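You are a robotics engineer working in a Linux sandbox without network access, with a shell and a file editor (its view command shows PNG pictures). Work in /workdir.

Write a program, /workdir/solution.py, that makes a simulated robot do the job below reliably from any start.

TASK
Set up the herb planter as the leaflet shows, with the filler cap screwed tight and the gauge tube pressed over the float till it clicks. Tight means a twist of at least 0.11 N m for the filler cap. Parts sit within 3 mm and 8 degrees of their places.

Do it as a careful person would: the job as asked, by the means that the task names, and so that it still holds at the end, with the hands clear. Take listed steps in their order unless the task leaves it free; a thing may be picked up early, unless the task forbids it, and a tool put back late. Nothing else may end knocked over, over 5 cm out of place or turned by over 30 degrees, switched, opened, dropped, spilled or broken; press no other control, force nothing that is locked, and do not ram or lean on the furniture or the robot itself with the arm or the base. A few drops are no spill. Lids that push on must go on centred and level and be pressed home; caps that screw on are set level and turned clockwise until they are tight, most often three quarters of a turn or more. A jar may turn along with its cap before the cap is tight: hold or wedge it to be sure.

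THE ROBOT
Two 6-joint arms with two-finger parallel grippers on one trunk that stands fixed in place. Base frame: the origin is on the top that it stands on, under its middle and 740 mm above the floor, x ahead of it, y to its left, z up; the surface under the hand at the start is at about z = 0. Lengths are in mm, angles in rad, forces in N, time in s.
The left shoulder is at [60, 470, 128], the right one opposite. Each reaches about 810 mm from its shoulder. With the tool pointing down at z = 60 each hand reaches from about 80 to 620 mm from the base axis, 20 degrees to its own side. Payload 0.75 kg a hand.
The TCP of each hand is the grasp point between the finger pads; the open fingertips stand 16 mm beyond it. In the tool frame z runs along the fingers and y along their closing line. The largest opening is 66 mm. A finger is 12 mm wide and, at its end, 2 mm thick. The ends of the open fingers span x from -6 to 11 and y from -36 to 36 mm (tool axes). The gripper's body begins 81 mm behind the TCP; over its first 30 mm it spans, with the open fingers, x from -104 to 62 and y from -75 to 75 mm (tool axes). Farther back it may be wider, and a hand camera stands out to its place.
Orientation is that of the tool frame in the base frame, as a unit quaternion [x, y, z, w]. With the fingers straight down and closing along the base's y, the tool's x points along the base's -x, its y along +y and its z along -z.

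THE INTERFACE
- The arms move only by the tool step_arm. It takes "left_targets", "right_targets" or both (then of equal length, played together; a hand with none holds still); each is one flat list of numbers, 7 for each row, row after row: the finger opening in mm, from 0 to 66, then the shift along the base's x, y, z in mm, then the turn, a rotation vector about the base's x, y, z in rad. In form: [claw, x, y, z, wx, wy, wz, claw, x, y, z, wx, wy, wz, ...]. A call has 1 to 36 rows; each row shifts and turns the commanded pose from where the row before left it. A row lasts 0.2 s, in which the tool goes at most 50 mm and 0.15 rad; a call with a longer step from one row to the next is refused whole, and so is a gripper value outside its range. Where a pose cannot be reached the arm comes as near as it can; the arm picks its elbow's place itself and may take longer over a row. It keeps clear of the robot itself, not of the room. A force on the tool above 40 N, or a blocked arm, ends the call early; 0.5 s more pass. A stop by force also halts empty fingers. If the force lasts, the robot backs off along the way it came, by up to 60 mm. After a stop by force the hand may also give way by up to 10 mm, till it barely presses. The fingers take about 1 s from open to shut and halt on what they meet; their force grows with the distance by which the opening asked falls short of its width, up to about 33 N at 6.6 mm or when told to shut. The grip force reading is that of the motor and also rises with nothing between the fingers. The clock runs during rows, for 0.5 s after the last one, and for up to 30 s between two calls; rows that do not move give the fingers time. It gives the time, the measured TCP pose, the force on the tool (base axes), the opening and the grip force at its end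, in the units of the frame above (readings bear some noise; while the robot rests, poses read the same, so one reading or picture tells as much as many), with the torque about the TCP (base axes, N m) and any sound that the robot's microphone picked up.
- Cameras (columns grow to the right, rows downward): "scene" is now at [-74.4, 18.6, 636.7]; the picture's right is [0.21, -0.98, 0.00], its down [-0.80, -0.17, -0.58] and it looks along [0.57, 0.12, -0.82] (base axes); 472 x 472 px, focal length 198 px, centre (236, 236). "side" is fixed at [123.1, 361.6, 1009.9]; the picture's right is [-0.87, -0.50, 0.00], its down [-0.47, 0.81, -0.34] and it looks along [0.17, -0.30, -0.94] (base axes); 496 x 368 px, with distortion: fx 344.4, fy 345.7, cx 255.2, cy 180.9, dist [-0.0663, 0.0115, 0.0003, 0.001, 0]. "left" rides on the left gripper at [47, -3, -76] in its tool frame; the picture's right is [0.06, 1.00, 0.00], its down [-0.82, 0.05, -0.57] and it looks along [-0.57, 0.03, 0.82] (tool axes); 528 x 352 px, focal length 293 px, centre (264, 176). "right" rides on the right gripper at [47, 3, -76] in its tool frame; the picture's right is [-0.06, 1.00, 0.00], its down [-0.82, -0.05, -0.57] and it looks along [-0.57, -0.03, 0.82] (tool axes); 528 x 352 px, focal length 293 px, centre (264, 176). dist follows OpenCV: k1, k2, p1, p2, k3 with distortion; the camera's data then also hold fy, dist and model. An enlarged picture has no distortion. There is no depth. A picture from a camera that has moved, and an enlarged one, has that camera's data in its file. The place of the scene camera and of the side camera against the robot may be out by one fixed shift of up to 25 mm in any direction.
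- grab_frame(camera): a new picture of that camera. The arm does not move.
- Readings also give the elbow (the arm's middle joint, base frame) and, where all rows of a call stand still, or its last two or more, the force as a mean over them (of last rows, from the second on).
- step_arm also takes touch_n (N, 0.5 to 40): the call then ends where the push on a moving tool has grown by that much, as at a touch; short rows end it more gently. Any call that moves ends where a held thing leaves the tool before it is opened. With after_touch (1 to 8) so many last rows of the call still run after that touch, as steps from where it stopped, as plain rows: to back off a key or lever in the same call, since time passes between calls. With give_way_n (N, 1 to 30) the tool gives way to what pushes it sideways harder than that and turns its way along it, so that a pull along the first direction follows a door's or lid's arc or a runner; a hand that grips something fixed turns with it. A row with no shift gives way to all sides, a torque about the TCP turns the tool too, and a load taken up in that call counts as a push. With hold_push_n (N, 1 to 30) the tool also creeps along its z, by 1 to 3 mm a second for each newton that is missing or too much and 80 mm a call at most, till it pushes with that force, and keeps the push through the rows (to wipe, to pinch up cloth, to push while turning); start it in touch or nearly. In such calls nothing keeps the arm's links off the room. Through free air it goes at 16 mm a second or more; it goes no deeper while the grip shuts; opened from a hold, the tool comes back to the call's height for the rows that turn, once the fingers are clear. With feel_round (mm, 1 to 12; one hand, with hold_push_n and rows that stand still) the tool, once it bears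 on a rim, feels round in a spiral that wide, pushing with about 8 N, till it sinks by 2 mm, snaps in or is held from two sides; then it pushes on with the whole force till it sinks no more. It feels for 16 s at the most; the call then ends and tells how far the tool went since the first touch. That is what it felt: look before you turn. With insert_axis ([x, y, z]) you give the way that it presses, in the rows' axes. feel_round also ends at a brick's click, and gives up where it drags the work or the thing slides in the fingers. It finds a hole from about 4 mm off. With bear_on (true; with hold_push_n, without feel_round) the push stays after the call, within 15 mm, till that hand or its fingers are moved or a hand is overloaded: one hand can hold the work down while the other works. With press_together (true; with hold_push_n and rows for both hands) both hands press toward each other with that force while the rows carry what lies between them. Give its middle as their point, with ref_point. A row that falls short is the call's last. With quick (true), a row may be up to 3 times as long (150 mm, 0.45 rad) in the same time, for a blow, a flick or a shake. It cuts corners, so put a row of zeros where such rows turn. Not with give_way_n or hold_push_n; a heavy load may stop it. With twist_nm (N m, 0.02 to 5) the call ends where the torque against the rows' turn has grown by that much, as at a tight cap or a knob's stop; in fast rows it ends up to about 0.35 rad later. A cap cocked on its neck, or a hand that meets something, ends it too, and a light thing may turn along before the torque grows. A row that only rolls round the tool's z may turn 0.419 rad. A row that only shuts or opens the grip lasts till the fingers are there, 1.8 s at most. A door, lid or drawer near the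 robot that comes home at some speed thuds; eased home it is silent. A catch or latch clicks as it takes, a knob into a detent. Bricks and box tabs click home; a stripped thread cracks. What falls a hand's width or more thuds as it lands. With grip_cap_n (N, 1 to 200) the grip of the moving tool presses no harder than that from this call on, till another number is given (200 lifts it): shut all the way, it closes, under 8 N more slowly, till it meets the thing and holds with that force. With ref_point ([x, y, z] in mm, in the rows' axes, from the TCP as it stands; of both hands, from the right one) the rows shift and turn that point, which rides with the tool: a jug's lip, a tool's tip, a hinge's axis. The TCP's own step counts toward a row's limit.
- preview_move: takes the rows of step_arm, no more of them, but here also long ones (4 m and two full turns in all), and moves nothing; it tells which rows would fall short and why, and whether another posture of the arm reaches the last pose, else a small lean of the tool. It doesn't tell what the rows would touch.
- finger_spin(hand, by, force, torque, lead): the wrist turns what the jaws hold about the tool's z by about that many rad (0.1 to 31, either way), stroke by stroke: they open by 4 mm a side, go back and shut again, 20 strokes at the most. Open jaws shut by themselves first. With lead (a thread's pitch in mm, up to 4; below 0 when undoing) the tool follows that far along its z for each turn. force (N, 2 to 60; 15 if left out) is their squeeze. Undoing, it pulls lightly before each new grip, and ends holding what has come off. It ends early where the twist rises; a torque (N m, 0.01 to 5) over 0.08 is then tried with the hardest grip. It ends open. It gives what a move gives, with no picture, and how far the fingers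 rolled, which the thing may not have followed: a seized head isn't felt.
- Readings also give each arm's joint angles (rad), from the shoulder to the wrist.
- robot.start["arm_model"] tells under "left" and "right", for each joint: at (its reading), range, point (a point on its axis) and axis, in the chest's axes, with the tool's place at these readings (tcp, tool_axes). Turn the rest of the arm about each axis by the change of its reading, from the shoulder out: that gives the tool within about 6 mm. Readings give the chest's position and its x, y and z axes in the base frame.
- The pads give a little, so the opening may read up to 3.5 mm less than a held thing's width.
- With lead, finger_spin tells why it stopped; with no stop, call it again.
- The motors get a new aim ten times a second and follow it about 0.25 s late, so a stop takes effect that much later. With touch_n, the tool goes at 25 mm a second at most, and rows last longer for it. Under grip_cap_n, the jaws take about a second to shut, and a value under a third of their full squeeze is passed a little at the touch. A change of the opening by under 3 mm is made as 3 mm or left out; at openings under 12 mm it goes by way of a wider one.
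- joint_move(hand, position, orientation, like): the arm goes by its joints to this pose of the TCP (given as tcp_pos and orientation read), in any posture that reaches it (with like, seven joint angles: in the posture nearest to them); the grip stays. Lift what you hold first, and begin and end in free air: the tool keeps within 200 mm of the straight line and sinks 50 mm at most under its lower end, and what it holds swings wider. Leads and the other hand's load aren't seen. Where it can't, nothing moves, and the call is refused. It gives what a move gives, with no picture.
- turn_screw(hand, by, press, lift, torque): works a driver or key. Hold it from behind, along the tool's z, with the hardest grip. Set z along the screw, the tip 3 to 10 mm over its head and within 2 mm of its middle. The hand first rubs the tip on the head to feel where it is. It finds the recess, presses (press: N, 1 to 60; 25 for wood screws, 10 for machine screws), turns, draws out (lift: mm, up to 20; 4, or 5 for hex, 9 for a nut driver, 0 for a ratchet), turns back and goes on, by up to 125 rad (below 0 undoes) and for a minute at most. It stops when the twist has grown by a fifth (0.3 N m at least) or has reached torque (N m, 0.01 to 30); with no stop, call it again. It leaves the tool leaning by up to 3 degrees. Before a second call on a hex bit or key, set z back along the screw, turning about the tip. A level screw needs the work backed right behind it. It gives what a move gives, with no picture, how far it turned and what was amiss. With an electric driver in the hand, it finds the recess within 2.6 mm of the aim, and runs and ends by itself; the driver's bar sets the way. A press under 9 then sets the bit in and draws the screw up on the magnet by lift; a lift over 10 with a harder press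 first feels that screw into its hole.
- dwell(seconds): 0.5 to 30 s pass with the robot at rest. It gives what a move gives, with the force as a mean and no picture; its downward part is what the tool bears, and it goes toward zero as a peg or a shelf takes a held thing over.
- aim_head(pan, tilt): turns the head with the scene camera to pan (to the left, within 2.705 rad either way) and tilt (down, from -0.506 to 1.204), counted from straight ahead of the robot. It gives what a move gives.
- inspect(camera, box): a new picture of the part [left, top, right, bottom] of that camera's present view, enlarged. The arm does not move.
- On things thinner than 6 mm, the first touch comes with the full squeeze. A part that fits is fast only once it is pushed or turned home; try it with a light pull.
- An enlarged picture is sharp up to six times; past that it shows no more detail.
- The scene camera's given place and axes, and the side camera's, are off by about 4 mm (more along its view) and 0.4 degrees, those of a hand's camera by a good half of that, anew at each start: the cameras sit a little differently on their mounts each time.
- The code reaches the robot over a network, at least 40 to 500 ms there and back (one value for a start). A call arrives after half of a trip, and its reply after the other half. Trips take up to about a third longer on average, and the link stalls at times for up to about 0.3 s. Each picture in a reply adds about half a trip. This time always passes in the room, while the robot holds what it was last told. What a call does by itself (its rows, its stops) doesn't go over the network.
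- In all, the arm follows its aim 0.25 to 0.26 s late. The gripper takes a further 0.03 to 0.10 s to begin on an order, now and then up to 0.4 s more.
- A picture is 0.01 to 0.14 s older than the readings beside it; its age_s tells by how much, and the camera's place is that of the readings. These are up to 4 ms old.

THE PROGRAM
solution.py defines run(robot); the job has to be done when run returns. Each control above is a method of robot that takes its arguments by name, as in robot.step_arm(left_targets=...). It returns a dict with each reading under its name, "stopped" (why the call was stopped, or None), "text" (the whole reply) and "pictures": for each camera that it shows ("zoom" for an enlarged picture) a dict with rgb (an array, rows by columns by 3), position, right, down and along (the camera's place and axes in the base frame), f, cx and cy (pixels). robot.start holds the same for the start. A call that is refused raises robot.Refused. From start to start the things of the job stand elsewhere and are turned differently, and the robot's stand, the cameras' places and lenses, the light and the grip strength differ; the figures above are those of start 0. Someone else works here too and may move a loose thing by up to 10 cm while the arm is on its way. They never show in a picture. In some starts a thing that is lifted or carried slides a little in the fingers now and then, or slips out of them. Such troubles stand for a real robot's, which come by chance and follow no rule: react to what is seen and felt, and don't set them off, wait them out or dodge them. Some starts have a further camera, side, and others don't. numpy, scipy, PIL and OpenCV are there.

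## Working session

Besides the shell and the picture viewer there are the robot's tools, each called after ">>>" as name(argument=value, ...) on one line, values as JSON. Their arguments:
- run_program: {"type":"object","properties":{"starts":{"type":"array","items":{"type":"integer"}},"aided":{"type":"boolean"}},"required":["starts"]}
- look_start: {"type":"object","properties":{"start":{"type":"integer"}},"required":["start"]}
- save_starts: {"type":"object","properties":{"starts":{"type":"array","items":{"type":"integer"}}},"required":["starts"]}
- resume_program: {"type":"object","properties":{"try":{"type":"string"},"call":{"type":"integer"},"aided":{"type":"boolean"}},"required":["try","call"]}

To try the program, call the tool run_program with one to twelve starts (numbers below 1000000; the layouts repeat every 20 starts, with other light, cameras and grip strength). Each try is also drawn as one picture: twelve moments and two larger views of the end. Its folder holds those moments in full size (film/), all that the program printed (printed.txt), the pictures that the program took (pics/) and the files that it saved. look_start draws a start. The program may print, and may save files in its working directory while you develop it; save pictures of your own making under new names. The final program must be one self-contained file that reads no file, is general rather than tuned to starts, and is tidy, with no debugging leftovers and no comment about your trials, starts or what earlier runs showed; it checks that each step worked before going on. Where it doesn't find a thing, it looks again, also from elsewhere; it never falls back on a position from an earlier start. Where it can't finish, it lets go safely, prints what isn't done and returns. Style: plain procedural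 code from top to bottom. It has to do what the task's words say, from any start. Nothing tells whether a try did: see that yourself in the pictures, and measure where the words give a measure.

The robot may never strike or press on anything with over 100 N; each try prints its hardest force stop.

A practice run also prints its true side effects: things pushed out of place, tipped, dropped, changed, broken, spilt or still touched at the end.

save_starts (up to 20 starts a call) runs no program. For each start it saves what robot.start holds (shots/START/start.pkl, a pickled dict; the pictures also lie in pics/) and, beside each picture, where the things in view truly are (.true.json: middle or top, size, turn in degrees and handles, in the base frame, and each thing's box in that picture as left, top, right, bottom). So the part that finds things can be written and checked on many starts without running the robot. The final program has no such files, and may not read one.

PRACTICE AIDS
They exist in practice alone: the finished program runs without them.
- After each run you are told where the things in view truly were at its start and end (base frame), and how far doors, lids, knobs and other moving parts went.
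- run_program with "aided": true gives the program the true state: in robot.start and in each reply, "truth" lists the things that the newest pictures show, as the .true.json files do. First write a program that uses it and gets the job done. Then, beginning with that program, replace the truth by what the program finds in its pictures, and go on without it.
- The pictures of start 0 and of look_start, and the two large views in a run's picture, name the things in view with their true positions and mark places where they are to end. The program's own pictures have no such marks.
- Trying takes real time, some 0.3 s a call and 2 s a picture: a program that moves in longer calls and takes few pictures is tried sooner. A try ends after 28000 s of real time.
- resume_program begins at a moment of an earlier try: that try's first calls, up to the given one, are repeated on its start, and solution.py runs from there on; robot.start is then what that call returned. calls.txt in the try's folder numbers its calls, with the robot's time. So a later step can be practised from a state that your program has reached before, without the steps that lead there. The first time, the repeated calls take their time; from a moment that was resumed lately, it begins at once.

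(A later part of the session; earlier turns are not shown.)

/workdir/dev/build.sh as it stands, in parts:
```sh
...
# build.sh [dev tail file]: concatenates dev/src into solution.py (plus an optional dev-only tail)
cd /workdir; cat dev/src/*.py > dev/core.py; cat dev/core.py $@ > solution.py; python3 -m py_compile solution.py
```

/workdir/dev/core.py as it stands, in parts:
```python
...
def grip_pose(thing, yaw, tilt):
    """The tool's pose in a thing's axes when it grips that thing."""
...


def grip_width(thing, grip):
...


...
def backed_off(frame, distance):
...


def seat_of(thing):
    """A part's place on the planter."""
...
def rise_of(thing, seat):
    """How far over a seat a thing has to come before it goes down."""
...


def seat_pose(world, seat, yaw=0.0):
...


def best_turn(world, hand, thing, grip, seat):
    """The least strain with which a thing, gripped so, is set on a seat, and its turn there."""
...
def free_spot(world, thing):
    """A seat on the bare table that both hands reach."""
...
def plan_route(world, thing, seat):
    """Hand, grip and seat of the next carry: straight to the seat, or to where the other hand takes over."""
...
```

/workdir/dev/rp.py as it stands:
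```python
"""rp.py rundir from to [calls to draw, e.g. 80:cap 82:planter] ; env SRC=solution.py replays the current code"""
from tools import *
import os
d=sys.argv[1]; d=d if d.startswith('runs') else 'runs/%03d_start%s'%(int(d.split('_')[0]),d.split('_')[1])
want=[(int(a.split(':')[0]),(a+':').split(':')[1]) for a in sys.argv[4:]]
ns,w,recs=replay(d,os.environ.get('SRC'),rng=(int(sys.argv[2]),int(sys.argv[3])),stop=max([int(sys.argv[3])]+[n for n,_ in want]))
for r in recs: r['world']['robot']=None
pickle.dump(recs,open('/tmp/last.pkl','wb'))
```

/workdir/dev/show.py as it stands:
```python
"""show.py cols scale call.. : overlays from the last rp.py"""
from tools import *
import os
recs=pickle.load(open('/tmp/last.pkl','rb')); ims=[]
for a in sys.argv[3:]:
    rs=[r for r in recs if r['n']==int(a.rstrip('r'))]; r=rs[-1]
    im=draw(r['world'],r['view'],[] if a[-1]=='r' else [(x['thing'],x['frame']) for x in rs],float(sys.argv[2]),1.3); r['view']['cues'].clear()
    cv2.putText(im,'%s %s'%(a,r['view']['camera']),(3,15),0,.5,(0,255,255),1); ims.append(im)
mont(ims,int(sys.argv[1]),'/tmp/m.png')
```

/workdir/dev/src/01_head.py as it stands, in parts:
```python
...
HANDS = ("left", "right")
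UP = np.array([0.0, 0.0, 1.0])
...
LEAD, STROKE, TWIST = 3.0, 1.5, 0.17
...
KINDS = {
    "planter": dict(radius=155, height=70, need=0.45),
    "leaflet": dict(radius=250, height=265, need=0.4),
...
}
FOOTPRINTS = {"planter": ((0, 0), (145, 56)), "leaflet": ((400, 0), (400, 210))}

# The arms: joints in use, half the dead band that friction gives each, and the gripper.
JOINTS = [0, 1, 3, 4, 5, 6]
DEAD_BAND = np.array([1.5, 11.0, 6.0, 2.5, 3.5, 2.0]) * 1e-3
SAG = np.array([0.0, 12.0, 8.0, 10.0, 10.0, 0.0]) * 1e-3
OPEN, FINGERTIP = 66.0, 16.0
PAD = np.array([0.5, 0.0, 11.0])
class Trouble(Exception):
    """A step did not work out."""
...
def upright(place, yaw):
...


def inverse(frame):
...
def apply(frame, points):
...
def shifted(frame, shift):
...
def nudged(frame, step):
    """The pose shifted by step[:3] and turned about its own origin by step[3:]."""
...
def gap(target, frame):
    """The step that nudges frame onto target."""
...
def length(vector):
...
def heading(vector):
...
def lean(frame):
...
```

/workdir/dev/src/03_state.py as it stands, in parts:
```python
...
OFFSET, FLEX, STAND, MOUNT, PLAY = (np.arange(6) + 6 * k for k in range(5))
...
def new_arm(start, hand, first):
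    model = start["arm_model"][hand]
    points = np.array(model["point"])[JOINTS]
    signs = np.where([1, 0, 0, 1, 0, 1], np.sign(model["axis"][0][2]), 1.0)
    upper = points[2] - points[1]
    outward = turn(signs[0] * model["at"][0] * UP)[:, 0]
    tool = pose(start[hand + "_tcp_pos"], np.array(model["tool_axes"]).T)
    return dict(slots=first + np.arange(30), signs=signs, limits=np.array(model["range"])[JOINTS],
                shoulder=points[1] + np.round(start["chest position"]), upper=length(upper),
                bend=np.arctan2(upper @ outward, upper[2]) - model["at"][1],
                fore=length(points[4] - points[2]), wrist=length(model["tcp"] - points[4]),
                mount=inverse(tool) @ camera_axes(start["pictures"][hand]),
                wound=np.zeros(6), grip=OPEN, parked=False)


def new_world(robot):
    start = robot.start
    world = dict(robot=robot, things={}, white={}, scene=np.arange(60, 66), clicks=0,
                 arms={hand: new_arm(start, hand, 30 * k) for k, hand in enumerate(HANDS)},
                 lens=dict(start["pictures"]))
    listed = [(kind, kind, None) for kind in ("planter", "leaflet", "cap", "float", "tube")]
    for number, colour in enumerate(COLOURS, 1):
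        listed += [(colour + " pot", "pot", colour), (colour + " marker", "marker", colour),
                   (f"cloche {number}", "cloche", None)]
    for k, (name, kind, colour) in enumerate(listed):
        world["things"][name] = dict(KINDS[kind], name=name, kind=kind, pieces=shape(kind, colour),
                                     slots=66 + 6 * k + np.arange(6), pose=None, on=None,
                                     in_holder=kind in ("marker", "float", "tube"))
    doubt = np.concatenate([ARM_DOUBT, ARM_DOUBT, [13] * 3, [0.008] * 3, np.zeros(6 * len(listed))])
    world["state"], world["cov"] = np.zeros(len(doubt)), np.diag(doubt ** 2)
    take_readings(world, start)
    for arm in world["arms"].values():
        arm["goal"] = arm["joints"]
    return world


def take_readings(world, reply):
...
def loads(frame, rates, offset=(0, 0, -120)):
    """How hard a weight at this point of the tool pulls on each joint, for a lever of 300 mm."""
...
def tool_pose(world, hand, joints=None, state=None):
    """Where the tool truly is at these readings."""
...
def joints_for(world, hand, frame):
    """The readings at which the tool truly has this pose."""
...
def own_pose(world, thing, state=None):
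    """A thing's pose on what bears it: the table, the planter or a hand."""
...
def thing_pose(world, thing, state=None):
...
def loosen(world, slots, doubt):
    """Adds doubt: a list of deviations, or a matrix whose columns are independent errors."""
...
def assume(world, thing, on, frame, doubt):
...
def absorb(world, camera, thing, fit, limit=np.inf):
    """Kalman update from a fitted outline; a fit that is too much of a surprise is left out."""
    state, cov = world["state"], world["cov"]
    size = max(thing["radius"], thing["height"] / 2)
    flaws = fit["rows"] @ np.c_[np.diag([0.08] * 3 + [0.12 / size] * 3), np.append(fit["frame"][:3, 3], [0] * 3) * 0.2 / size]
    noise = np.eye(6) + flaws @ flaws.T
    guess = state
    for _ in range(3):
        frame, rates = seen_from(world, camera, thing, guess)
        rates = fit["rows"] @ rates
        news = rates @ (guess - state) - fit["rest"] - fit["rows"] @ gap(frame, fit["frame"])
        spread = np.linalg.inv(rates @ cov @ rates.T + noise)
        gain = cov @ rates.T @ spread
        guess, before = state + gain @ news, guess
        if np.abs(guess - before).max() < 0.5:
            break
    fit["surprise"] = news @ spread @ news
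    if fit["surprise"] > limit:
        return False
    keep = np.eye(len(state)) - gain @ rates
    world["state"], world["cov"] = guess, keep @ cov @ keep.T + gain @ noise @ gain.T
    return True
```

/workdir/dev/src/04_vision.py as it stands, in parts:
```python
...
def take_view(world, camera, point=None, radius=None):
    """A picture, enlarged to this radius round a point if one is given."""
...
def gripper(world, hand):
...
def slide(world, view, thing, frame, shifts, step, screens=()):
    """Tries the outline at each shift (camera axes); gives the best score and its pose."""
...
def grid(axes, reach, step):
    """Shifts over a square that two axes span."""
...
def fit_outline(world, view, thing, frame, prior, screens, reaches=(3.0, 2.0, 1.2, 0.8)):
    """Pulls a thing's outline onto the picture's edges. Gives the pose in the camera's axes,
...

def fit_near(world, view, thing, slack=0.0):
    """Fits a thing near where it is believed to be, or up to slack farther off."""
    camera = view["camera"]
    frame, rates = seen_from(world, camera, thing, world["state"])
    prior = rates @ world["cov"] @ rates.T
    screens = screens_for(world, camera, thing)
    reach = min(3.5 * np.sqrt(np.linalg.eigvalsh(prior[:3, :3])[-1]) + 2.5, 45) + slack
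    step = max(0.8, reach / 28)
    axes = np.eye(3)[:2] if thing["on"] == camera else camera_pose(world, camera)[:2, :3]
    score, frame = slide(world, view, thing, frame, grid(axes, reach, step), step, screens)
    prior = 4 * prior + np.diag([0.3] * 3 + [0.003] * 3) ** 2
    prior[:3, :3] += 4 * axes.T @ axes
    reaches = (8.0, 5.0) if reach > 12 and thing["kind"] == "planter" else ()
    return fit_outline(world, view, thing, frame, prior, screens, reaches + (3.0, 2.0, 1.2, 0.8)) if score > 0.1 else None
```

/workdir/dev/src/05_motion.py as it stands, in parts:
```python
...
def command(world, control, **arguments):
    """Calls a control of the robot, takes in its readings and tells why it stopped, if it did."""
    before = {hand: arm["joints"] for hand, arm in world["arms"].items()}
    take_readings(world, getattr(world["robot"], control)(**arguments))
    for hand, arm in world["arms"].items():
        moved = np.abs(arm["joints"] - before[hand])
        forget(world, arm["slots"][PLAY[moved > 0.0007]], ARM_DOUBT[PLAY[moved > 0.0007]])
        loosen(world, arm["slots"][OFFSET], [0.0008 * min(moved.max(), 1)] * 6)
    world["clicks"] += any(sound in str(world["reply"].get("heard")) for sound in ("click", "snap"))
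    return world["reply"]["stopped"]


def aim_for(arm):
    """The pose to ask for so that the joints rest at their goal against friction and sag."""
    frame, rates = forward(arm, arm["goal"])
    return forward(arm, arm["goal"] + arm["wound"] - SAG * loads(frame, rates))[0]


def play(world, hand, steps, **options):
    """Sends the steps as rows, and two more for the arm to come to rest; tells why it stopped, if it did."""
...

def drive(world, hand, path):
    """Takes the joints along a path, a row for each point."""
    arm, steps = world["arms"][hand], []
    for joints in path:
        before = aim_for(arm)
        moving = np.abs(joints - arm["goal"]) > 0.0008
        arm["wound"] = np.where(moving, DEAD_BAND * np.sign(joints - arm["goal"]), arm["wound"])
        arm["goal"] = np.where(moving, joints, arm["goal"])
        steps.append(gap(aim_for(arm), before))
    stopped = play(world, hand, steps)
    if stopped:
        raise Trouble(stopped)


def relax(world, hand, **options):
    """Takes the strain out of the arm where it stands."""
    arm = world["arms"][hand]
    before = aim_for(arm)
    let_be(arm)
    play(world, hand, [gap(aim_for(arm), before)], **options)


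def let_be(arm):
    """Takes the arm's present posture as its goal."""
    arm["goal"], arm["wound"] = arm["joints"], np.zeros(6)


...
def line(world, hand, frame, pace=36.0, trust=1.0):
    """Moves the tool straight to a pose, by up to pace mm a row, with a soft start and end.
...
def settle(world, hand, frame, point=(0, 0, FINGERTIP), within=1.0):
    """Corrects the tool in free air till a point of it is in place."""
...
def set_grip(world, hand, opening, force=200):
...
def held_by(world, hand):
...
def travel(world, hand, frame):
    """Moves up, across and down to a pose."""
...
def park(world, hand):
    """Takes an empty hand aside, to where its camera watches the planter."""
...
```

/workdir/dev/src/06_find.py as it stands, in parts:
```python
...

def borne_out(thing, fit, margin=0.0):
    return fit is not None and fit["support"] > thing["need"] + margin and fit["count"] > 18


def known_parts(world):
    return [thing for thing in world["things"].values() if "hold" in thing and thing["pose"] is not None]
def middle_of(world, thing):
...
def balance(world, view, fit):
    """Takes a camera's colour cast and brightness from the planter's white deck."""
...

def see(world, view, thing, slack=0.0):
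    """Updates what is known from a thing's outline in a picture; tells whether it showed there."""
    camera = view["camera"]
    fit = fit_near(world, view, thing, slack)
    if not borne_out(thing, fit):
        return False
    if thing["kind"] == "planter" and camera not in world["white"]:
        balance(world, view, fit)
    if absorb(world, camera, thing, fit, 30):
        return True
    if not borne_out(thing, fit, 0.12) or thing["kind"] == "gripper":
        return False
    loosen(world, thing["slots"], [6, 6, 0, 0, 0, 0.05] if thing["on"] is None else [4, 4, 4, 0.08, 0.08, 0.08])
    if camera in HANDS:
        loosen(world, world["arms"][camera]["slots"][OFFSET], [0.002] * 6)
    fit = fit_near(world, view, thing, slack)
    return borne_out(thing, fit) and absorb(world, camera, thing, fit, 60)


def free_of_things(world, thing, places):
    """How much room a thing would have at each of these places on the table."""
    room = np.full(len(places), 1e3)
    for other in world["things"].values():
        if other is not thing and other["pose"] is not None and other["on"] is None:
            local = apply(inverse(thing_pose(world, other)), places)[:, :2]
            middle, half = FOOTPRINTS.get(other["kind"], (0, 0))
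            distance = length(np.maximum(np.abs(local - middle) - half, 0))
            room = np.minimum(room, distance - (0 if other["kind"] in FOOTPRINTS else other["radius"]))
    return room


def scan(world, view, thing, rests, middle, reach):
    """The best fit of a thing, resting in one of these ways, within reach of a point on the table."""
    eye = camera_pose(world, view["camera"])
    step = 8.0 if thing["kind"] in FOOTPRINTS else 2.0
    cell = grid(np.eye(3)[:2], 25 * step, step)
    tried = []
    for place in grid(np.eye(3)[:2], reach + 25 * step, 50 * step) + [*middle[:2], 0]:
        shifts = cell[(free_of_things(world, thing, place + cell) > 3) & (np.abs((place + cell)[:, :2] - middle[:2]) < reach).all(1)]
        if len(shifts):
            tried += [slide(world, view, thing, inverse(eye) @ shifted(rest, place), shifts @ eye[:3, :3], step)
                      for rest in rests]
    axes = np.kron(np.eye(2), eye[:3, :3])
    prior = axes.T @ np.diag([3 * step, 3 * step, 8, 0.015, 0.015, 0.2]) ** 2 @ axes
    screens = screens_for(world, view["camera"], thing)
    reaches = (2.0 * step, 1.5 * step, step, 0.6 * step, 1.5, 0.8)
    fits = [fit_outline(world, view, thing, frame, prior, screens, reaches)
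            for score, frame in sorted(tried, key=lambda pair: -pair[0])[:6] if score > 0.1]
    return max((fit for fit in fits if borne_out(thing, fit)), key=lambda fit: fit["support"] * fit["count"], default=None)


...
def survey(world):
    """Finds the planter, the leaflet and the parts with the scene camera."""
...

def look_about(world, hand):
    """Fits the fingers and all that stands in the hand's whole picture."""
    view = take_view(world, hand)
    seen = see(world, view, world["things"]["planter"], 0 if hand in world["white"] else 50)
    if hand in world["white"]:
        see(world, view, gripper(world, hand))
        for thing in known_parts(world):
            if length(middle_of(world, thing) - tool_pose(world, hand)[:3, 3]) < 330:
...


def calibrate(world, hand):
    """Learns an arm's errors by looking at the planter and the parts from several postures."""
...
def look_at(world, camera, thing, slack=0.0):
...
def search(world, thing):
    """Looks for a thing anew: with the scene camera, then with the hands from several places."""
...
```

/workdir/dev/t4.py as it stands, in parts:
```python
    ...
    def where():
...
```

View /tmp/m.png

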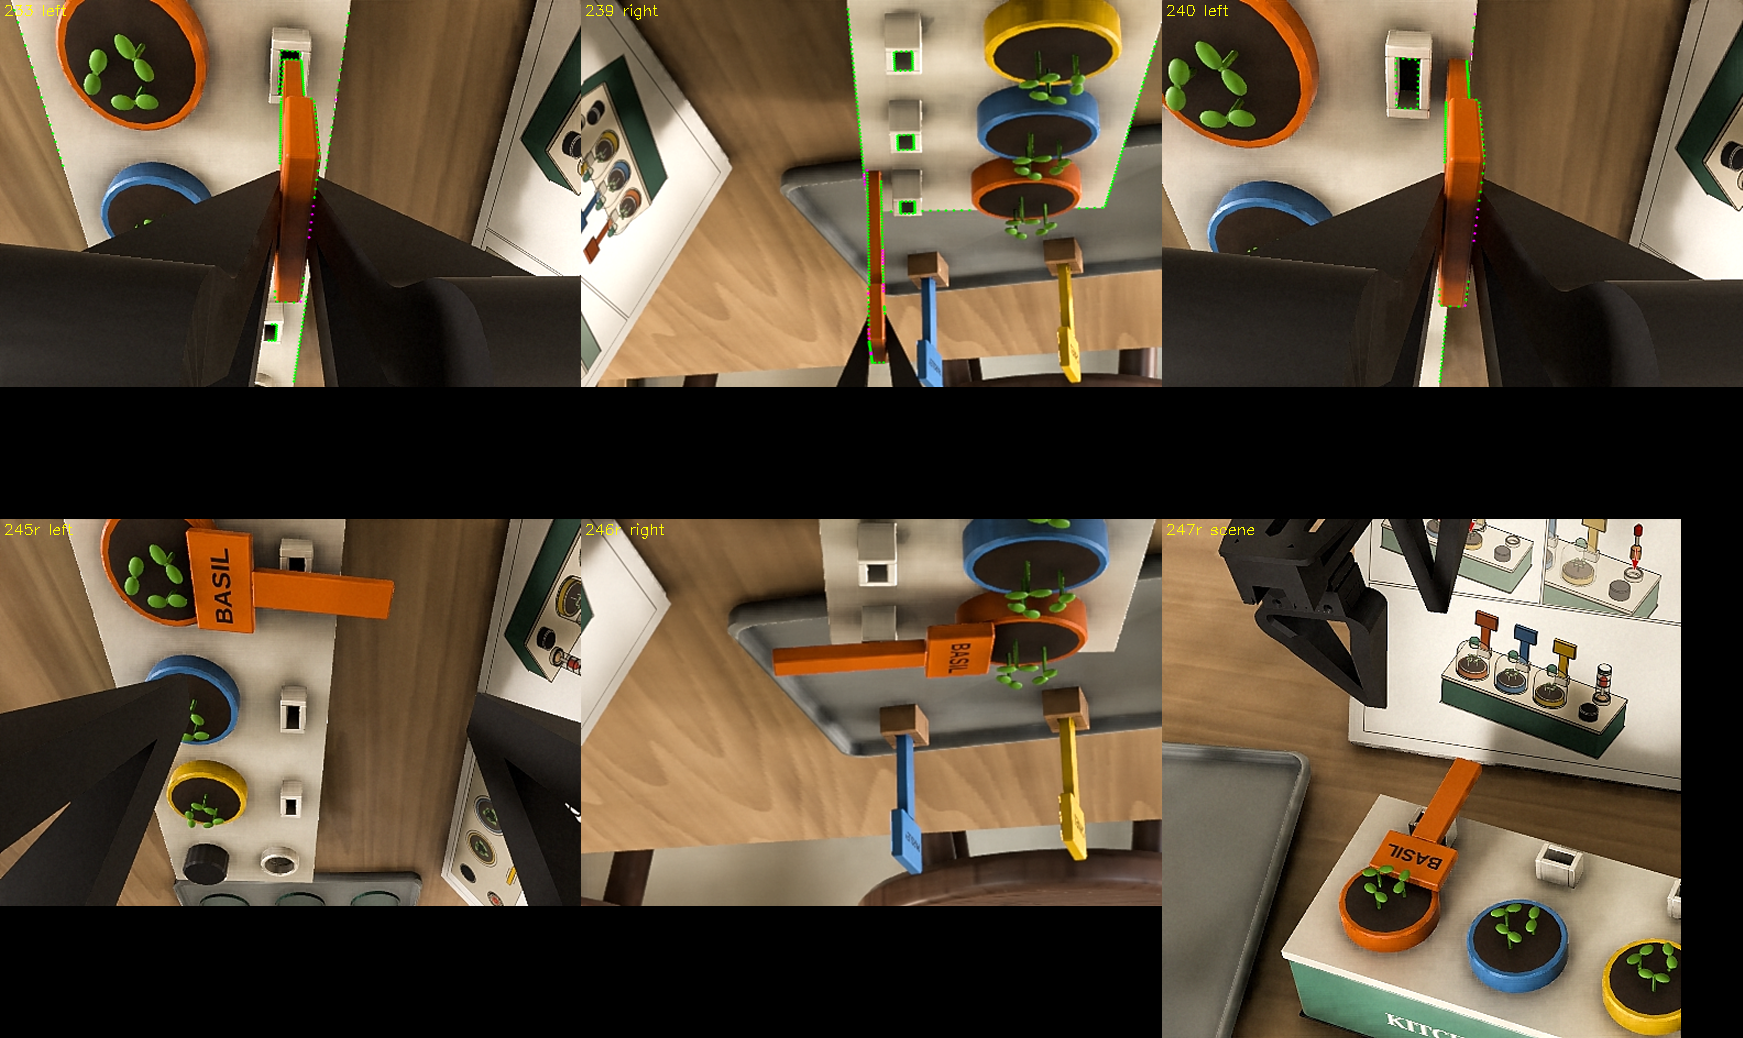

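```bash
cd /workdir && python3 dev/rp.py 14_0 48 112 | cut -c1-170
```

```text
49 right: cap 0.83 s2 1.0mm | z34.3 l0.6 err [ 4.3 -1.5 -1.6] tilt 0
53 scene: NO cap - 0.0mm | z14.2 l0.2 err [ 6.5 -0.6  4.3] tilt 1
54 left: NO cap - 0.0mm | z14.2 l0.2 err [ 6.5 -0.6  4.3] tilt 1
55 right: cap 0.57 s0 0.1mm | z14.1 l0.3 err [ 6.5 -0.6  4.3] tilt 1
57 right: cap 0.56 s0 0.1mm | z6.4 l0.4 err [ 6.4 -0.7  4.6] tilt 0
59 left: NO cap - 0.0mm | z4.8 l0.4 err [ 6.  -0.8  5. ] tilt 0
60 right: cap 0.71 s0 0.0mm | z4.8 l0.2 err [ 6.1 -0.8  5. ] tilt 0
64 scene: NO cap - 0.0mm | z17.3 l0.2 err [ 6.6 -0.5  4.5] tilt 0
65 left: NO cap - 0.0mm | z17.3 l0.2 err [ 6.6 -0.5  4.5] tilt 0
66 right: cap 0.66 s0 0.0mm | z17.3 l0.2 err [ 6.6 -0.5  4.4] tilt 0
68 right: cap 0.71 s1 0.1mm | z7.1 l0.1 err [ 6.  -0.   4.3] tilt 0
70 left: NO cap - 0.0mm | z4.4 l0.3 err [ 6.  -0.2  4.6] tilt 0
71 right: cap 0.60 s0 0.1mm | z4.4 l0.2 err [ 6.  -0.3  4.6] tilt 0
75 scene: NO cap - 0.0mm | z18.4 l0.5 err [ 5.7 -0.6  4.6] tilt 0
76 left: NO cap - 0.0mm | z18.4 l0.5 err [ 5.7 -0.6  4.6] tilt 0
77 right: cap 0.64 s0 0.0mm | z18.4 l0.4 err [ 5.7 -0.5  4.6] tilt 0
79 right: cap 0.67 s0 0.0mm | z5.9 l0.1 err [6.1 0.1 4.1] tilt 0
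81 left: NO cap - 0.0mm | z4.3 l0.3 err [ 6.2 -0.2  4.4] tilt 0
82 right: cap 0.72 s0 0.1mm | z4.3 l0.1 err [ 6.2 -0.2  4.4] tilt 0
86 scene: NO cap - 0.0mm | z18.5 l0.3 err [ 6.1 -0.6  4.7] tilt 0
87 left: NO cap - 0.0mm | z18.5 l0.3 err [ 6.1 -0.6  4.7] tilt 0
88 right: cap 0.72 s0 0.0mm | z18.5 l0.3 err [ 6.1 -0.7  4.7] tilt 0
90 right: cap 0.76 s0 0.0mm | z5.3 l0.3 err [ 6.4 -0.9  4.4] tilt 0
92 left: NO cap - 0.0mm | z4.3 l0.4 err [ 6.2 -0.5  4.5] tilt 0
93 right: cap 0.66 s0 0.0mm | z4.4 l0.2 err [ 6.2 -0.5  4.5] tilt 0
94>> cap: it does not go down into its place; trying again
97 scene: NO cap - 0.0mm | z17.2 l0.4 err [ 6.3 -0.8  4.4] tilt 0
98 left: NO cap - 0.0mm | z17.2 l0.4 err [ 6.3 -0.8  4.4] tilt 0
99 right: cap 0.71 s1 0.1mm | z17.2 l0.5 err [ 6.3 -0.8  4.3] tilt 0
101 right: cap 0.67 s0 0.1mm | z6.8 l0.2 err [ 6.1 -0.5  4. ] tilt 0
103 left: NO cap - 0.0mm | z4.1 l0.3 err [ 6.1 -0.4  4.2] tilt 0
104 right: cap 0.69 s0 0.0mm | z4.1 l0.2 err [ 6.1 -0.4  4.2] tilt 0
110 right: cap 0.69 s1 1.4mm | z-0.6 l0.9 err [ 7.2  1.9 -0.4] tilt 0
END diverged at 112 step_arm of 112

skips 0
```

```bash
cd /workdir && python3 dev/show.py 3 1 53 54 55; cp /tmp/m.png /tmp/m1.png; python3 dev/rp.py 14_0 1 49 | cut -c1-330
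```

```text
4 scene: planter 0.98 s1 0.1mm |
10 left: planter 0.82 s5 23.3mm | left 0.95 s7 4.8mm | orangeP 0.77 s3 0.8mm | orangeM 0.90 s15 2.5mm | blueP 0.72 s11 1.2mm | blueM 0.93 s9 2.4mm | yellowP 0.75 s12 0.7mm | yellowM 0.90 s2 0.3mm |
12 left: planter 0.95 s10 16.4mm | left 0.94 s2 0.3mm |
14 left: planter 0.94 s10 2.4mm | left 0.97 s2 0.2mm |
16 left: planter 0.94 s6 1.9mm | left 0.94 s3 0.1mm |
18 left: left 0.97 s1 0.0mm | orangeP 0.94 s4 1.5mm | orangeM 0.88 s6 0.4mm | blueP 0.92 s9 0.3mm | blueM 0.91 s4 0.6mm | yellowP 0.85 s3 0.2mm | yellowM 0.95 s5 0.7mm |
20 left: left 0.97 s2 0.0mm | orangeP 0.82 s5 1.6mm | orangeM 0.91 s6 0.3mm | blueP 0.91 s6 0.2mm | blueM 0.96 s4 0.3mm | yellowP 0.69 s5 0.3mm | yellowM 0.95 s3 0.1mm |
22 left: planter 0.97 s6 1.3mm | left 0.88 s0 0.0mm | orangeP 0.88 s8 0.6mm | orangeM 0.87 s3 0.3mm | blueP 0.92 s4 0.1mm | blueM 0.93 s6 0.2mm | yellowP 0.89 s3 0.2mm | yellowM 0.87 s3 0.1mm |
24 left: planter 0.89 s5 1.1mm | left 0.87 s2 0.0mm | orangeP 0.71 s2 0.1mm | blueP 0.63 s7 0.2mm | yellowP 0.74 s3 0.1mm |
25 right: planter 0.60 s60/0.60 s44 88.1mm | right 0.72 s6 5.5mm | float 0.86 s22 17.9mm |
27 right: NO planter 0.97 s179/0.97 s77 0.0mm | right 0.89 s2 0.1mm |
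29 right: NO planter 0.46 s59 0.0mm | right 0.92 s5 0.1mm |
31 right: NO planter 0.10 s-1 0.0mm | right 0.95 s1 0.1mm |
33 right: NO planter 0.91 s96/0.92 s89 0.0mm | right 0.95 s1 0.0mm | cap 0.92 s25 20.4mm | NO float 0.36 s-1 0.0mm | NO tube 0.30 s73 0.0mm | NO cloche 1 0.54 s84 0.0mm | cloche 2 0.58 s86/0.56 s23 24.5mm | cloche 3 0.56 s18 7.0mm |
35 right: planter 0.90 s24 12.7mm | right 0.96 s1 0.0mm | float 0.76 s17 4.6mm | tube 0.53 s4 1.1mm | cloche 1 0.65 s11 2.1mm | cloche 2 0.70 s29 3.7mm | cloche 3 0.58 s3 0.6mm |
37 right: NO planter 0.79 s-1 0.0mm | right 0.97 s0 0.0mm | cap 0.83 s3 1.3mm | NO float 0.49 s-1 0.0mm | tube 0.30 s3 0.8mm | cloche 1 0.64 s3 0.7mm | cloche 2 0.47 s10 0.7mm | NO cloche 3 0.47 s-1 0.0mm |
39 right: planter 0.82 s12 6.5mm | right 0.72 s3 0.1mm | cloche 1 0.68 s17 1.4mm | cloche 2 0.73 s9 0.6mm | cloche 3 0.68 s14 0.7mm |
42 right: cap 0.76 s7 1.5mm | z5.2 l0.4 err [ 3.1 -1.6  0.3] tilt 0
44 right: cap 0.76 s1 0.3mm | z5.1 l0.4 err [ 3.2 -1.6  0.3] tilt 0
46 right: cap 0.80 s1 0.4mm | z5.1 l0.5 err [ 3.3 -1.6  0.3] tilt 0
49 right: cap 0.83 s2 1.0mm | z34.3 l0.6 err [ 4.3 -1.5 -1.6] tilt 0
END diverged at 49 step_arm of 49

skips 0
```

View /tmp/m1.png

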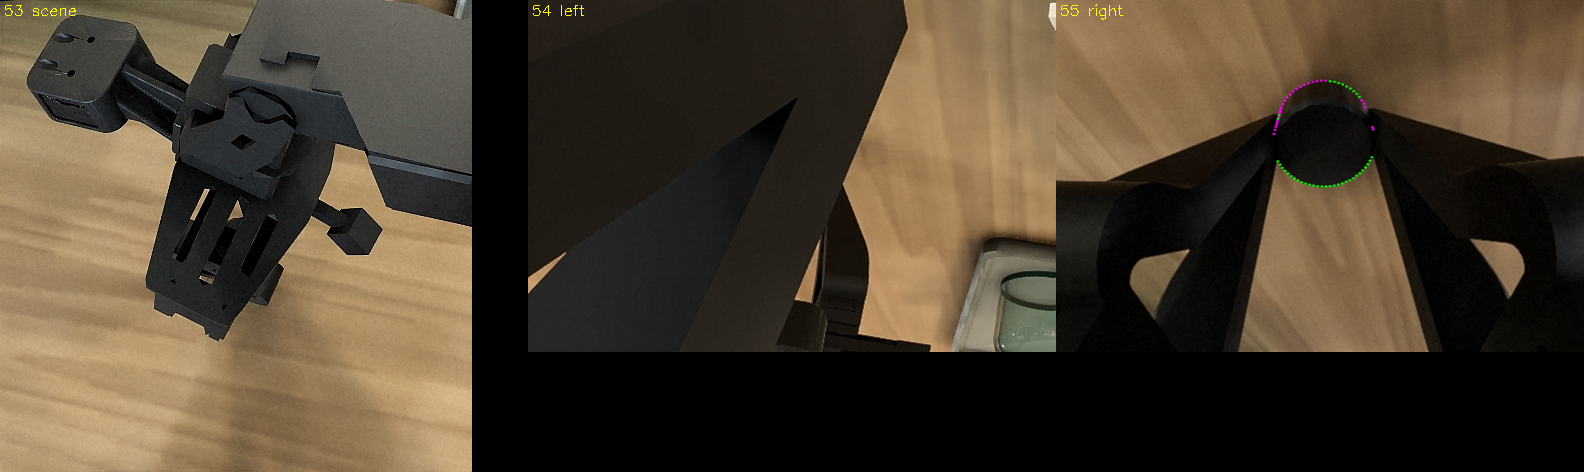

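```bash
cd /workdir; cat dev/ds.py dev/ev.py; (python3 dev/ds.py 14_2 14_4 14_6 14_17 > /tmp/ds1.txt 2>&1 &) ; python3 dev/ds.py 14_9 14_16 14_19 14_5 2>&1 | tail -3
```

```text
"""ds.py RUN_START..: saves the part looks of a try as a test set"""
from tools import *
for n in sys.argv[1:]:
    ns,w,recs=replay(rundir(n),quiet=True); out=[]
    for r in recs:
        if 'hold' in r['thing'] and ('zoom' in r['view']['file'] or r['thing']['on'] or r['pre']['slack']):
            r['world'].update(robot=None,reply=None,lens={c:{k:v for k,v in p.items() if k!='rgb'} for c,p in r['world']['lens'].items()}); r['view'].pop('rgb'); out.append(r)
    pickle.dump(out,open(f'ds/{n}.pkl','wb')); print(n,len(out))
"""ev.py kinds(comma) [runs..]: supports of true and false placements"""
from tools import *
from multiprocessing import Pool
kinds=None if sys.argv[1]=='all' else sys.argv[1].split(',')
R=load_ds(sys.argv[2:] or [os.path.basename(f)[:-4] for f in sorted(glob.glob('ds/*.pkl'))],kinds)
def one(i):
    r=R[i]; w,v,t=fresh(r); c=v['camera']; rng=np.random.default_rng(i)
    f=fit_near(w,v,t,r['pre']['slack']); d=length(r['before'][:3,3]); neg=[]
    key=(t['kind'],'held' if t['on'] in HANDS else t['on'] or 'table','scene' if c=='scene' else 'near' if d<260 else 'far')
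    if t['on'] not in HANDS:
        for k in range(2):
            a=rng.uniform(0,7); t2=dict(t,pose=shifted(t['pose'],(t['radius']+25)*np.array([np.cos(a),np.sin(a),0]))); g=fit_near(w,v,t2,r['pre']['slack'])
            neg.append(g['support'] if g and g['count']>18 and length(g['frame'][:3,3]-r['frame'][:3,3])>10 else 0)
    return key,(f['support'] if f and f['count']>18 else 0),max(neg+[0]),r['run']+':%d'%r['n']
if __name__=='__main__':
    G={}
    for k,*x in Pool(2).map(one,range(len(R))): G.setdefault(k,[]).append(x)
    for k in sorted(G):
        s=sorted(G[k]); p=np.array([x[0] for x in s]); n=sorted(s,key=lambda x:-x[1]); need=KINDS[k[0]]['need']
        print(*k,len(s),'fail %d'%(p<=need).sum(),'q10 %.2f med %.2f'%tuple(np.percentile(p,[10,50])),' '.join('%s=%.2f'%(x[2],x[0]) for x in s[:3] if x[0]<need+.05),'| neg',' '.join('%s=%.2f'%(x[2],x[1]) for x in n[:2] if x[1]>need-.12))
14_16 209
14_19 224
14_5 240
```

```bash
cd /workdir && cp -r dev/src dev/src_v14 && python3 - <<'EOF'
import re
def sub(f,a,b,n=1):
    p='dev/src/'+f; s=open(p).read(); assert s.count(a)>=1,(f,a); open(p,'w').write(s.replace(a,b) if n==0 else s.replace(a,b,n))
sub('01_head.py','''# The arms: joints in use, half the dead band that friction gives each, and the gripper.
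''','''# The arms: joints in use, half the dead band that friction gives each, its sag, and its give for 1 N mm.
''')
sub('01_head.py','''OPEN, FINGERTIP''','''GIVE = np.array([4.0, 3.5, 3.6, 8.0, 8.0, 8.0]) * 1e-6
OPEN, FINGERTIP''')
sub('01_head.py','''FOOTPRINTS =''','''VAGUE = {"cloche": 4.0, "tube": 1.5, "cap": 2.0}
FOOTPRINTS =''')
sub('03_state.py','wound=np.zeros(6), grip=OPEN','wound=np.zeros(6), push=0.0, grip=OPEN')
sub('03_state.py',' clicks=0,','')
sub('03_state.py','pose=None, on=None,','pose=None, on=None, fast=False,')
sub('03_state.py','''    flaws = fit["rows"] @ np.c_[np.diag([0.08] * 3 + [0.12 / size] * 3), np.append(fit["frame"][:3, 3], [0] * 3) * 0.2 / size]
''','''    flaws = np.c_[np.diag([0.08] * 3 + [0.12 / size] * 3), np.append(fit["frame"][:3, 3], [0] * 3) * 0.2 / size]
    flaws = VAGUE.get(thing["kind"], 1.0) * fit["rows"] @ flaws
''')
sub('04_vision.py','''    score, frame = slide(world, view, thing, frame, grid(axes, reach, step), step, screens)
''','''    score, nearby = slide(world, view, thing, frame, grid(axes, reach, step), step, screens)
''')
sub('04_vision.py','''    return fit_outline(world, view, thing, frame, prior, screens, reaches + (3.0, 2.0, 1.2, 0.8)) if score > 0.1 else None
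''','''    fit = score > 0.1 and fit_outline(world, view, thing, nearby, prior, screens, reaches + (3.0, 2.0, 1.2, 0.8))
    return fit if fit and borne_out(thing, fit, length(gap(fit["frame"], frame)[:3]) > 6) else None
''')
sub('04_vision.py','''def fit_near(''','''def borne_out(thing, fit, clearly=False):
    return fit["support"] > thing["need"] + 0.12 * clearly and fit["count"] > 18


def fit_near(''')
sub('01_head.py','height=70, need=0.45','height=70, need=0.56')
sub('05_motion.py','''    take_readings(world, getattr(world["robot"], control)(**arguments))
''','''    try:
        take_readings(world, getattr(world["robot"], control)(**arguments))
    except world["robot"].Refused as refusal:
        for arm in world["arms"].values():
            let_be(arm)
        raise Trouble(refusal) from refusal
''')
sub('05_motion.py','''    world["clicks"] += any(sound in str(world["reply"].get("heard")) for sound in ("click", "snap"))
''','''        if held_by(world, hand) and any(sound in str(world["reply"].get("heard")) for sound in ("click", "snap")):
            held_by(world, hand)["fast"] = True
''')
sub('05_motion.py','''at their goal against friction and sag."""''','''at their goal against friction, sag and a push downward."""''')
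sub('05_motion.py','''- SAG * loads(frame, rates))[0]''','''- SAG * loads(frame, rates) - GIVE * rates[2] * arm["push"])[0]''')
sub('05_motion.py','def drive(world, hand, path):','def drive(world, hand, path, push=0.0):')
sub('05_motion.py','''        arm["goal"] = np.where(moving, joints, arm["goal"])
''','''        arm["goal"], arm["push"] = np.where(moving, joints, arm["goal"]), push
''')
sub('05_motion.py','''    arm["goal"], arm["wound"] = arm["joints"], np.zeros(6)''','''    arm["goal"], arm["wound"], arm["push"] = arm["joints"], np.zeros(6), 0.0''')
sub('05_motion.py','def relax(world, hand, **options):','def relax(world, hand):')
sub('05_motion.py','before)], **options)','before)])')
sub('06_find.py','''def borne_out(thing, fit, margin=0.0):
    return fit is not None and fit["support"] > thing["need"] + margin and fit["count"] > 18


''','')
s=open('dev/src/06_find.py').read()
a=s.index('def see('); b=s.index('def free_of_things')
s=s[:a]+'''def see(world, view, thing, slack=0.0):
    """Updates what is known from a thing's outline in a picture; tells whether it showed there."""
    camera = view["camera"]
    fit = fit_near(world, view, thing, slack)
    if not fit:
        return False
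    if thing["kind"] == "planter" and camera not in world["white"]:
        balance(world, view, fit)
    if absorb(world, camera, thing, fit, 30):
        return True
    if not borne_out(thing, fit, clearly=True) or thing["kind"] == "gripper":
        return False
    moved = 1.5 if thing["kind"] == "planter" and camera in HANDS else 5.0
    loosen(world, thing["slots"], moved * np.array([1, 1, 1, 0.02, 0.02, 0.02] if thing["on"] else [1, 1, 0, 0, 0, 0.01]))
    if camera in HANDS:
        loosen(world, world["arms"][camera]["slots"][OFFSET], [0.003] * 6)
    fit = fit_near(world, view, thing, slack)
    return bool(fit) and absorb(world, camera, thing, fit, 60)


'''+s[b:]
s=s.replace('for fit in fits if borne_out(thing, fit))','for fit in fits if fit and borne_out(thing, fit))')
s=s.replace('''    look_about(world, hand)
    for point, short, height, roll in ((planter, 260, 360, 0),''','''    for point, short, height, roll in ((planter, 200, 360, 0),''')
open('dev/src/06_find.py','w').write(s)
EOF
cat > dev/src/08_handle.py <<'EOF'
# ---------------------------------------------------------------- picking and placing

def other_hand(hand):
    return HANDS[hand == "left"]


def holds(world, hand, thing):
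    return -4 < world["arms"][hand]["opening"] - thing["gripped"] < 2.5


def check_grip(world, hand, thing):
    if not holds(world, hand, thing):
        raise Trouble("it is not in the fingers")


def grasp(world, hand, thing, grip):
    """Goes to a thing, looking at it on the way down, and shuts the fingers on it."""
    arm = world["arms"][hand]
    park(world, other_hand(hand))
    arm["grip"], thing["gripped"] = OPEN, grip_width(thing, grip)
    travel(world, hand, backed_off(thing_pose(world, thing) @ grip, 55))
    for distance, within in ((27, 2.5), (0, 1.5), (0, 1.3)):
        if not look_at(world, hand, thing, 8 if distance else 2):
            raise Trouble("it is not where it was")
        arm["grip"] = min(thing["gripped"] + 22, OPEN)
        settle(world, hand, backed_off(thing_pose(world, thing) @ grip, distance), within=within)
    held = inverse(tool_pose(world, hand)) @ thing_pose(world, thing)
    held[1, 3] -= apply(held, thing["hold"] * UP)[1]
    thing.setdefault("came from", dict(on=None, holder=thing["in_holder"], pose=thing_pose(world, thing)))
    set_grip(world, hand, 0, thing["force"])
    check_grip(world, hand, thing)
    assume(world, thing, hand, held, [0.8, 0.8, 0.6, 0.015, 0.02, 0.015])
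    thing["in_holder"] = False


def lift(world, hand, thing):
    line(world, hand, shifted(tool_pose(world, hand), 30 * UP), pace=8)
    check_grip(world, hand, thing)
    look_at(world, hand, thing)


def may_have_slid(world, thing, slide, swing):
    """Adds the doubt of a thing sliding between the pads and swinging about them."""
    swinging = np.append(np.cross([0, 1, 0], own_pose(world, thing)[:3, 3] - PAD), [0, 1, 0])
    loosen(world, thing["slots"], np.c_[slide * np.eye(6)[:, [0, 2]], swing * swinging])


def may_have_touched(world, hand, distance):
    """Adds the doubt of the light planter having moved, and of the arm having bent, at a touch."""
    loosen(world, world["things"]["planter"]["slots"], distance * np.array([1, 1, 0, 0, 0, 0.007]))
    loosen(world, world["arms"][hand]["slots"][PLAY], [0.002] * 6)


def watch(world, hand, thing, seat, cameras):
    """Looks at a held thing over its seat; tells whether the seat is still where it was."""
    planter, there, held = world["things"]["planter"], seat["on"] is None, False
    check_grip(world, hand, thing)
    may_have_slid(world, thing, 0.3, 0.01)
    for camera in cameras:
        there |= bool(seat["on"]) and camera != hand and look_at(world, camera, planter, 8)
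        view = take_view(world, camera, thing_pose(world, thing)[:3, 3] + 15 * UP, 60 if camera == hand else 70)
        there |= bool(seat["on"]) and see(world, view, planter)
        held |= see(world, view, thing, 0 if camera == hand else 3)
    if not held:
        may_have_slid(world, thing, 3, 0.1)
        for camera in cameras:
            look_at(world, camera, thing)
    return there


def over_seat(world, thing, seat):
    """How far a thing's foot is beside a seat, and how far above it."""
    off = thing_pose(world, thing)[:3, 3] - seat_pose(world, seat)[:3, 3]
    return length(off[:2]), off[2]


def seated(world, thing, seat):
    beside, above = over_seat(world, thing, seat)
    deep_enough = min(0.65 * (thing["rim"] - thing["rest"]), 3.5) if seat["on"] else 7
    return thing["fast"] or (beside < 5 and above < deep_enough and lean(thing_pose(world, thing)) < 0.13)


def place(world, hand, thing, seat):
    """Brings a held thing over a seat and lowers it; tells whether it has come to rest there."""
    cost, yaw = best_turn(world, hand, thing, inverse(own_pose(world, thing)), seat)
    if cost == np.inf:
        raise Trouble("the hand can't set it down as it is held")

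    def over(height):
        return shifted(seat_pose(world, seat, yaw), height * UP) @ inverse(own_pose(world, thing))

    rise, others = rise_of(thing, seat), ["scene", other_hand(hand)]
    rim = thing["rim"] - thing["rest"] if seat["on"] else rise
    travel(world, hand, aloft(world, hand, over(rise + 14)))
    if seat["on"] and not any(look_at(world, camera, world["things"]["planter"], 8) for camera in others):
        search(world, world["things"]["planter"])
        return False
    line(world, hand, over(rise + 14))
    if not watch(world, hand, thing, seat, others + [hand]):
        return False
    for height in sorted({rise + 6, max(rim, min(rise, 20)) + 6})[::-1]:
        settle(world, hand, over(height), own_pose(world, thing)[:3, 3], 1.5)
        if not watch(world, hand, thing, seat, [hand]) and not watch(world, hand, thing, seat, others):
            return False
    for height in [rim - 6, -1] if rim > 9 else [-1]:
        line(world, hand, over(height), pace=4, trust=0)
        if over_seat(world, thing, seat)[1] > max(height, 0) + 3.5:
            break
    may_have_touched(world, hand, 0.7)
    watch(world, hand, thing, seat, [other_hand(hand), hand])
    if rim and not seated(world, thing, seat) and over_seat(world, thing, seat)[0] < 4:
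        relax(world, hand)
        play(world, hand, [], hold_push_n=4, feel_round=4, insert_axis=[0, 0, -1])
        may_have_touched(world, hand, 2.0)
        watch(world, hand, thing, seat, others + [hand])
    if seated(world, thing, seat):
        return True
    relax(world, hand)
    lift(world, hand, thing)
    return False


def look_all_round(world, thing, cameras):
    """Looks at a thing at rest, and at the planter if it is on it; tells whether any camera saw it."""
    if thing["on"]:
        look_at(world, "scene", world["things"]["planter"], 8)
    seen = False
    for camera in cameras:
        view = take_view(world, camera, middle_of(world, thing), 70)
        if thing["on"]:
            see(world, view, world["things"]["planter"])
        seen |= see(world, view, thing)
    return seen


def release(world, hand, thing, seat):
    """Opens the fingers, backs off and looks how the thing has come to rest."""
    frame = thing_pose(world, thing)
    if seat["on"]:
        frame = inverse(thing_pose(world, world["things"]["planter"])) @ frame
    foot = seat["pose"][:3, 3] if seat["on"] else [*frame[:2, 3], seat["pose"][2, 3]]
    relax(world, hand)
    set_grip(world, hand, world["arms"][hand]["opening"] + 12)
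    assume(world, thing, seat["on"], upright(foot, heading(frame[:3, 0])), [1.5, 1.5, 2, 0.03, 0.03, 0.03])
    thing["in_holder"] = seat["holder"]
    line(world, hand, backed_off(tool_pose(world, hand), 50), pace=12)
    set_grip(world, hand, OPEN)
    may_have_touched(world, hand, 0.7)
    if not look_all_round(world, thing, (hand, other_hand(hand), "scene") if seat["on"] else (hand,)):
        raise Trouble("it did not stay where it was set")


def screw_tight(world, hand, cap):
    """Turns the cap clockwise, stroke by stroke, till the twist tells that it is tight."""
    arm, planter = world["arms"][hand], world["things"]["planter"]
    relax(world, hand)
    grip = grip_pose(cap, heading(-(inverse(thing_pose(world, planter)) @ tool_pose(world, hand))[:3, 0]), 0)
    for _ in range(16):
        assume(world, cap, "planter", seat_of(cap)["pose"], [1, 1, 3, 0.02, 0.02, 0])
        stopped = command(world, "finger_spin", hand=hand, by=STROKE, force=15, torque=TWIST, lead=LEAD)
        tight = "torque asked for" in str(stopped)
        cap["turned"] += world["reply"]["fingers rolled"]
        cap["fast"] = tight and cap["turned"] > 1.5 * np.pi
        if tight and not cap["fast"]:
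            command(world, "finger_spin", hand=hand, by=-cap["turned"] - STROKE, force=15, lead=-LEAD)
            cap["turned"] = 0.0
        let_be(arm)
        arm["grip"] = cap["width"] + 16
        may_have_touched(world, hand, 1.5)
        for camera in ("scene", other_hand(hand)):
            look_at(world, camera, planter, 10)
        if stopped:
            return
        settle(world, hand, seat_pose(world, seat_of(cap)) @ grip, within=1.5)


def press_home(world, hand, tube):
    """Presses the tube down, righting it and pressing harder each time, till it clicks."""
    arm = world["arms"][hand]
    relax(world, hand)
    set_grip(world, hand, 0)
    for force in (4, 4, 10, 16, 21, 25, 28, 30, 30, 30, 30, 30):
        if tube["fast"]:
            return
        may_have_touched(world, hand, 0.7)
        watch(world, hand, tube, seat_of(tube), [other_hand(hand), hand])
        frame = thing_pose(world, tube)
        righted = nudged(frame, np.append([0, 0, 0], np.cross(frame[:3, 2], UP))) @ inverse(own_pose(world, tube))
        push = np.clip(arm["push"] + force - world["reply"][hand + "_wrist_force"][2], force / 2, arm["push"] + 9)
        drive(world, hand, [arm["goal"] + joints_for(world, hand, righted) - arm["joints"]], push)


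def done(world, thing):
    if thing["kind"] in ("cap", "tube"):
        return thing["fast"]
    return thing["on"] == "planter" and seated(world, thing, seat_of(thing))


def carry(world, thing):
    """One carry of a part: to its place, or to the table where the other hand takes over."""
    hand, grip, seat = plan_route(world, thing, seat_of(thing))
    grasp(world, hand, thing, grip)
    if not seated(world, thing, seat):
        lift(world, hand, thing)
        if not any(place(world, hand, thing, seat) for _ in range(8)):
            raise Trouble("it does not go down into its place")
    if seat["on"] and thing["kind"] == "cap":
        screw_tight(world, hand, thing)
    if seat["on"] and thing["kind"] == "tube":
        press_home(world, hand, thing)
    release(world, hand, thing, seat_of(thing) if seat["on"] else seat)


def put_down(world, hand, thing):
    """Lets go of a held thing where it stands safely."""
    seat = seat_of(thing)
    if not seated(world, thing, seat):
        seat = thing["came from"] if thing["kind"] == "marker" else free_spot(world, thing)
        if not any(place(world, hand, thing, seat) for _ in range(4)):
            raise Trouble("it can't be set down")
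    release(world, hand, thing, seat)


def free_hands(world):
    """Sets down what a hand still holds, and takes both hands aside."""
    for hand in HANDS:
        arm, thing = world["arms"][hand], held_by(world, hand)
        if thing and holds(world, hand, thing):
            put_down(world, hand, thing)
        elif thing:
            assume(world, thing, None, upright([*middle_of(world, thing)[:2], 0], 0), [30, 30, 3, 0, 0, 0])
        if not arm["parked"]:
            set_grip(world, hand, arm["opening"] + 12)
            park(world, hand)


def install(world, thing):
    """Brings a part to its place; where a step fails, finds it anew and tries again."""
    lost = thing["pose"] is None or thing["on"] is not None
    for _ in range(10):
        try:
            if lost:
                free_hands(world)
                if not thing["fast"]:
                    search(world, thing)
            if done(world, thing):
                return
            carry(world, thing)
            lost = False
        except Trouble as trouble:
            print(f"{thing['name']}: {trouble}")
            lost = True
    raise Trouble(f"the {thing['name']} does not get into its place")


def still_in_place(world, thing):
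    """Looks whether a loose part that nothing covers still sits in its place."""
    if thing["kind"] not in ("marker", "cloche"):
        return True
    loosen(world, thing["slots"], [2, 2, 2, 0.05, 0.05, 0.03])
    return look_all_round(world, thing, ("scene", *HANDS)) and done(world, thing)


def run(robot):
    world = new_world(robot)
    parts = [world["things"][name] for name in STEPS]
    to_do = list(parts)
    try:
        survey(world)
        for hand in HANDS:
            calibrate(world, hand)
        for _ in range(3):
            while to_do:
                install(world, to_do[0])
                to_do.pop(0)
            free_hands(world)
            to_do = [part for part in parts if not still_in_place(world, part)]
            if not to_do:
                return
    except Trouble as trouble:
        print(trouble)
    print("Not done:", ", ".join(part["name"] for part in to_do))
    try:
        free_hands(world)
    except Trouble as trouble:
        print("The hands are not clear:", trouble)
EOF
```

```text
(no output)
```

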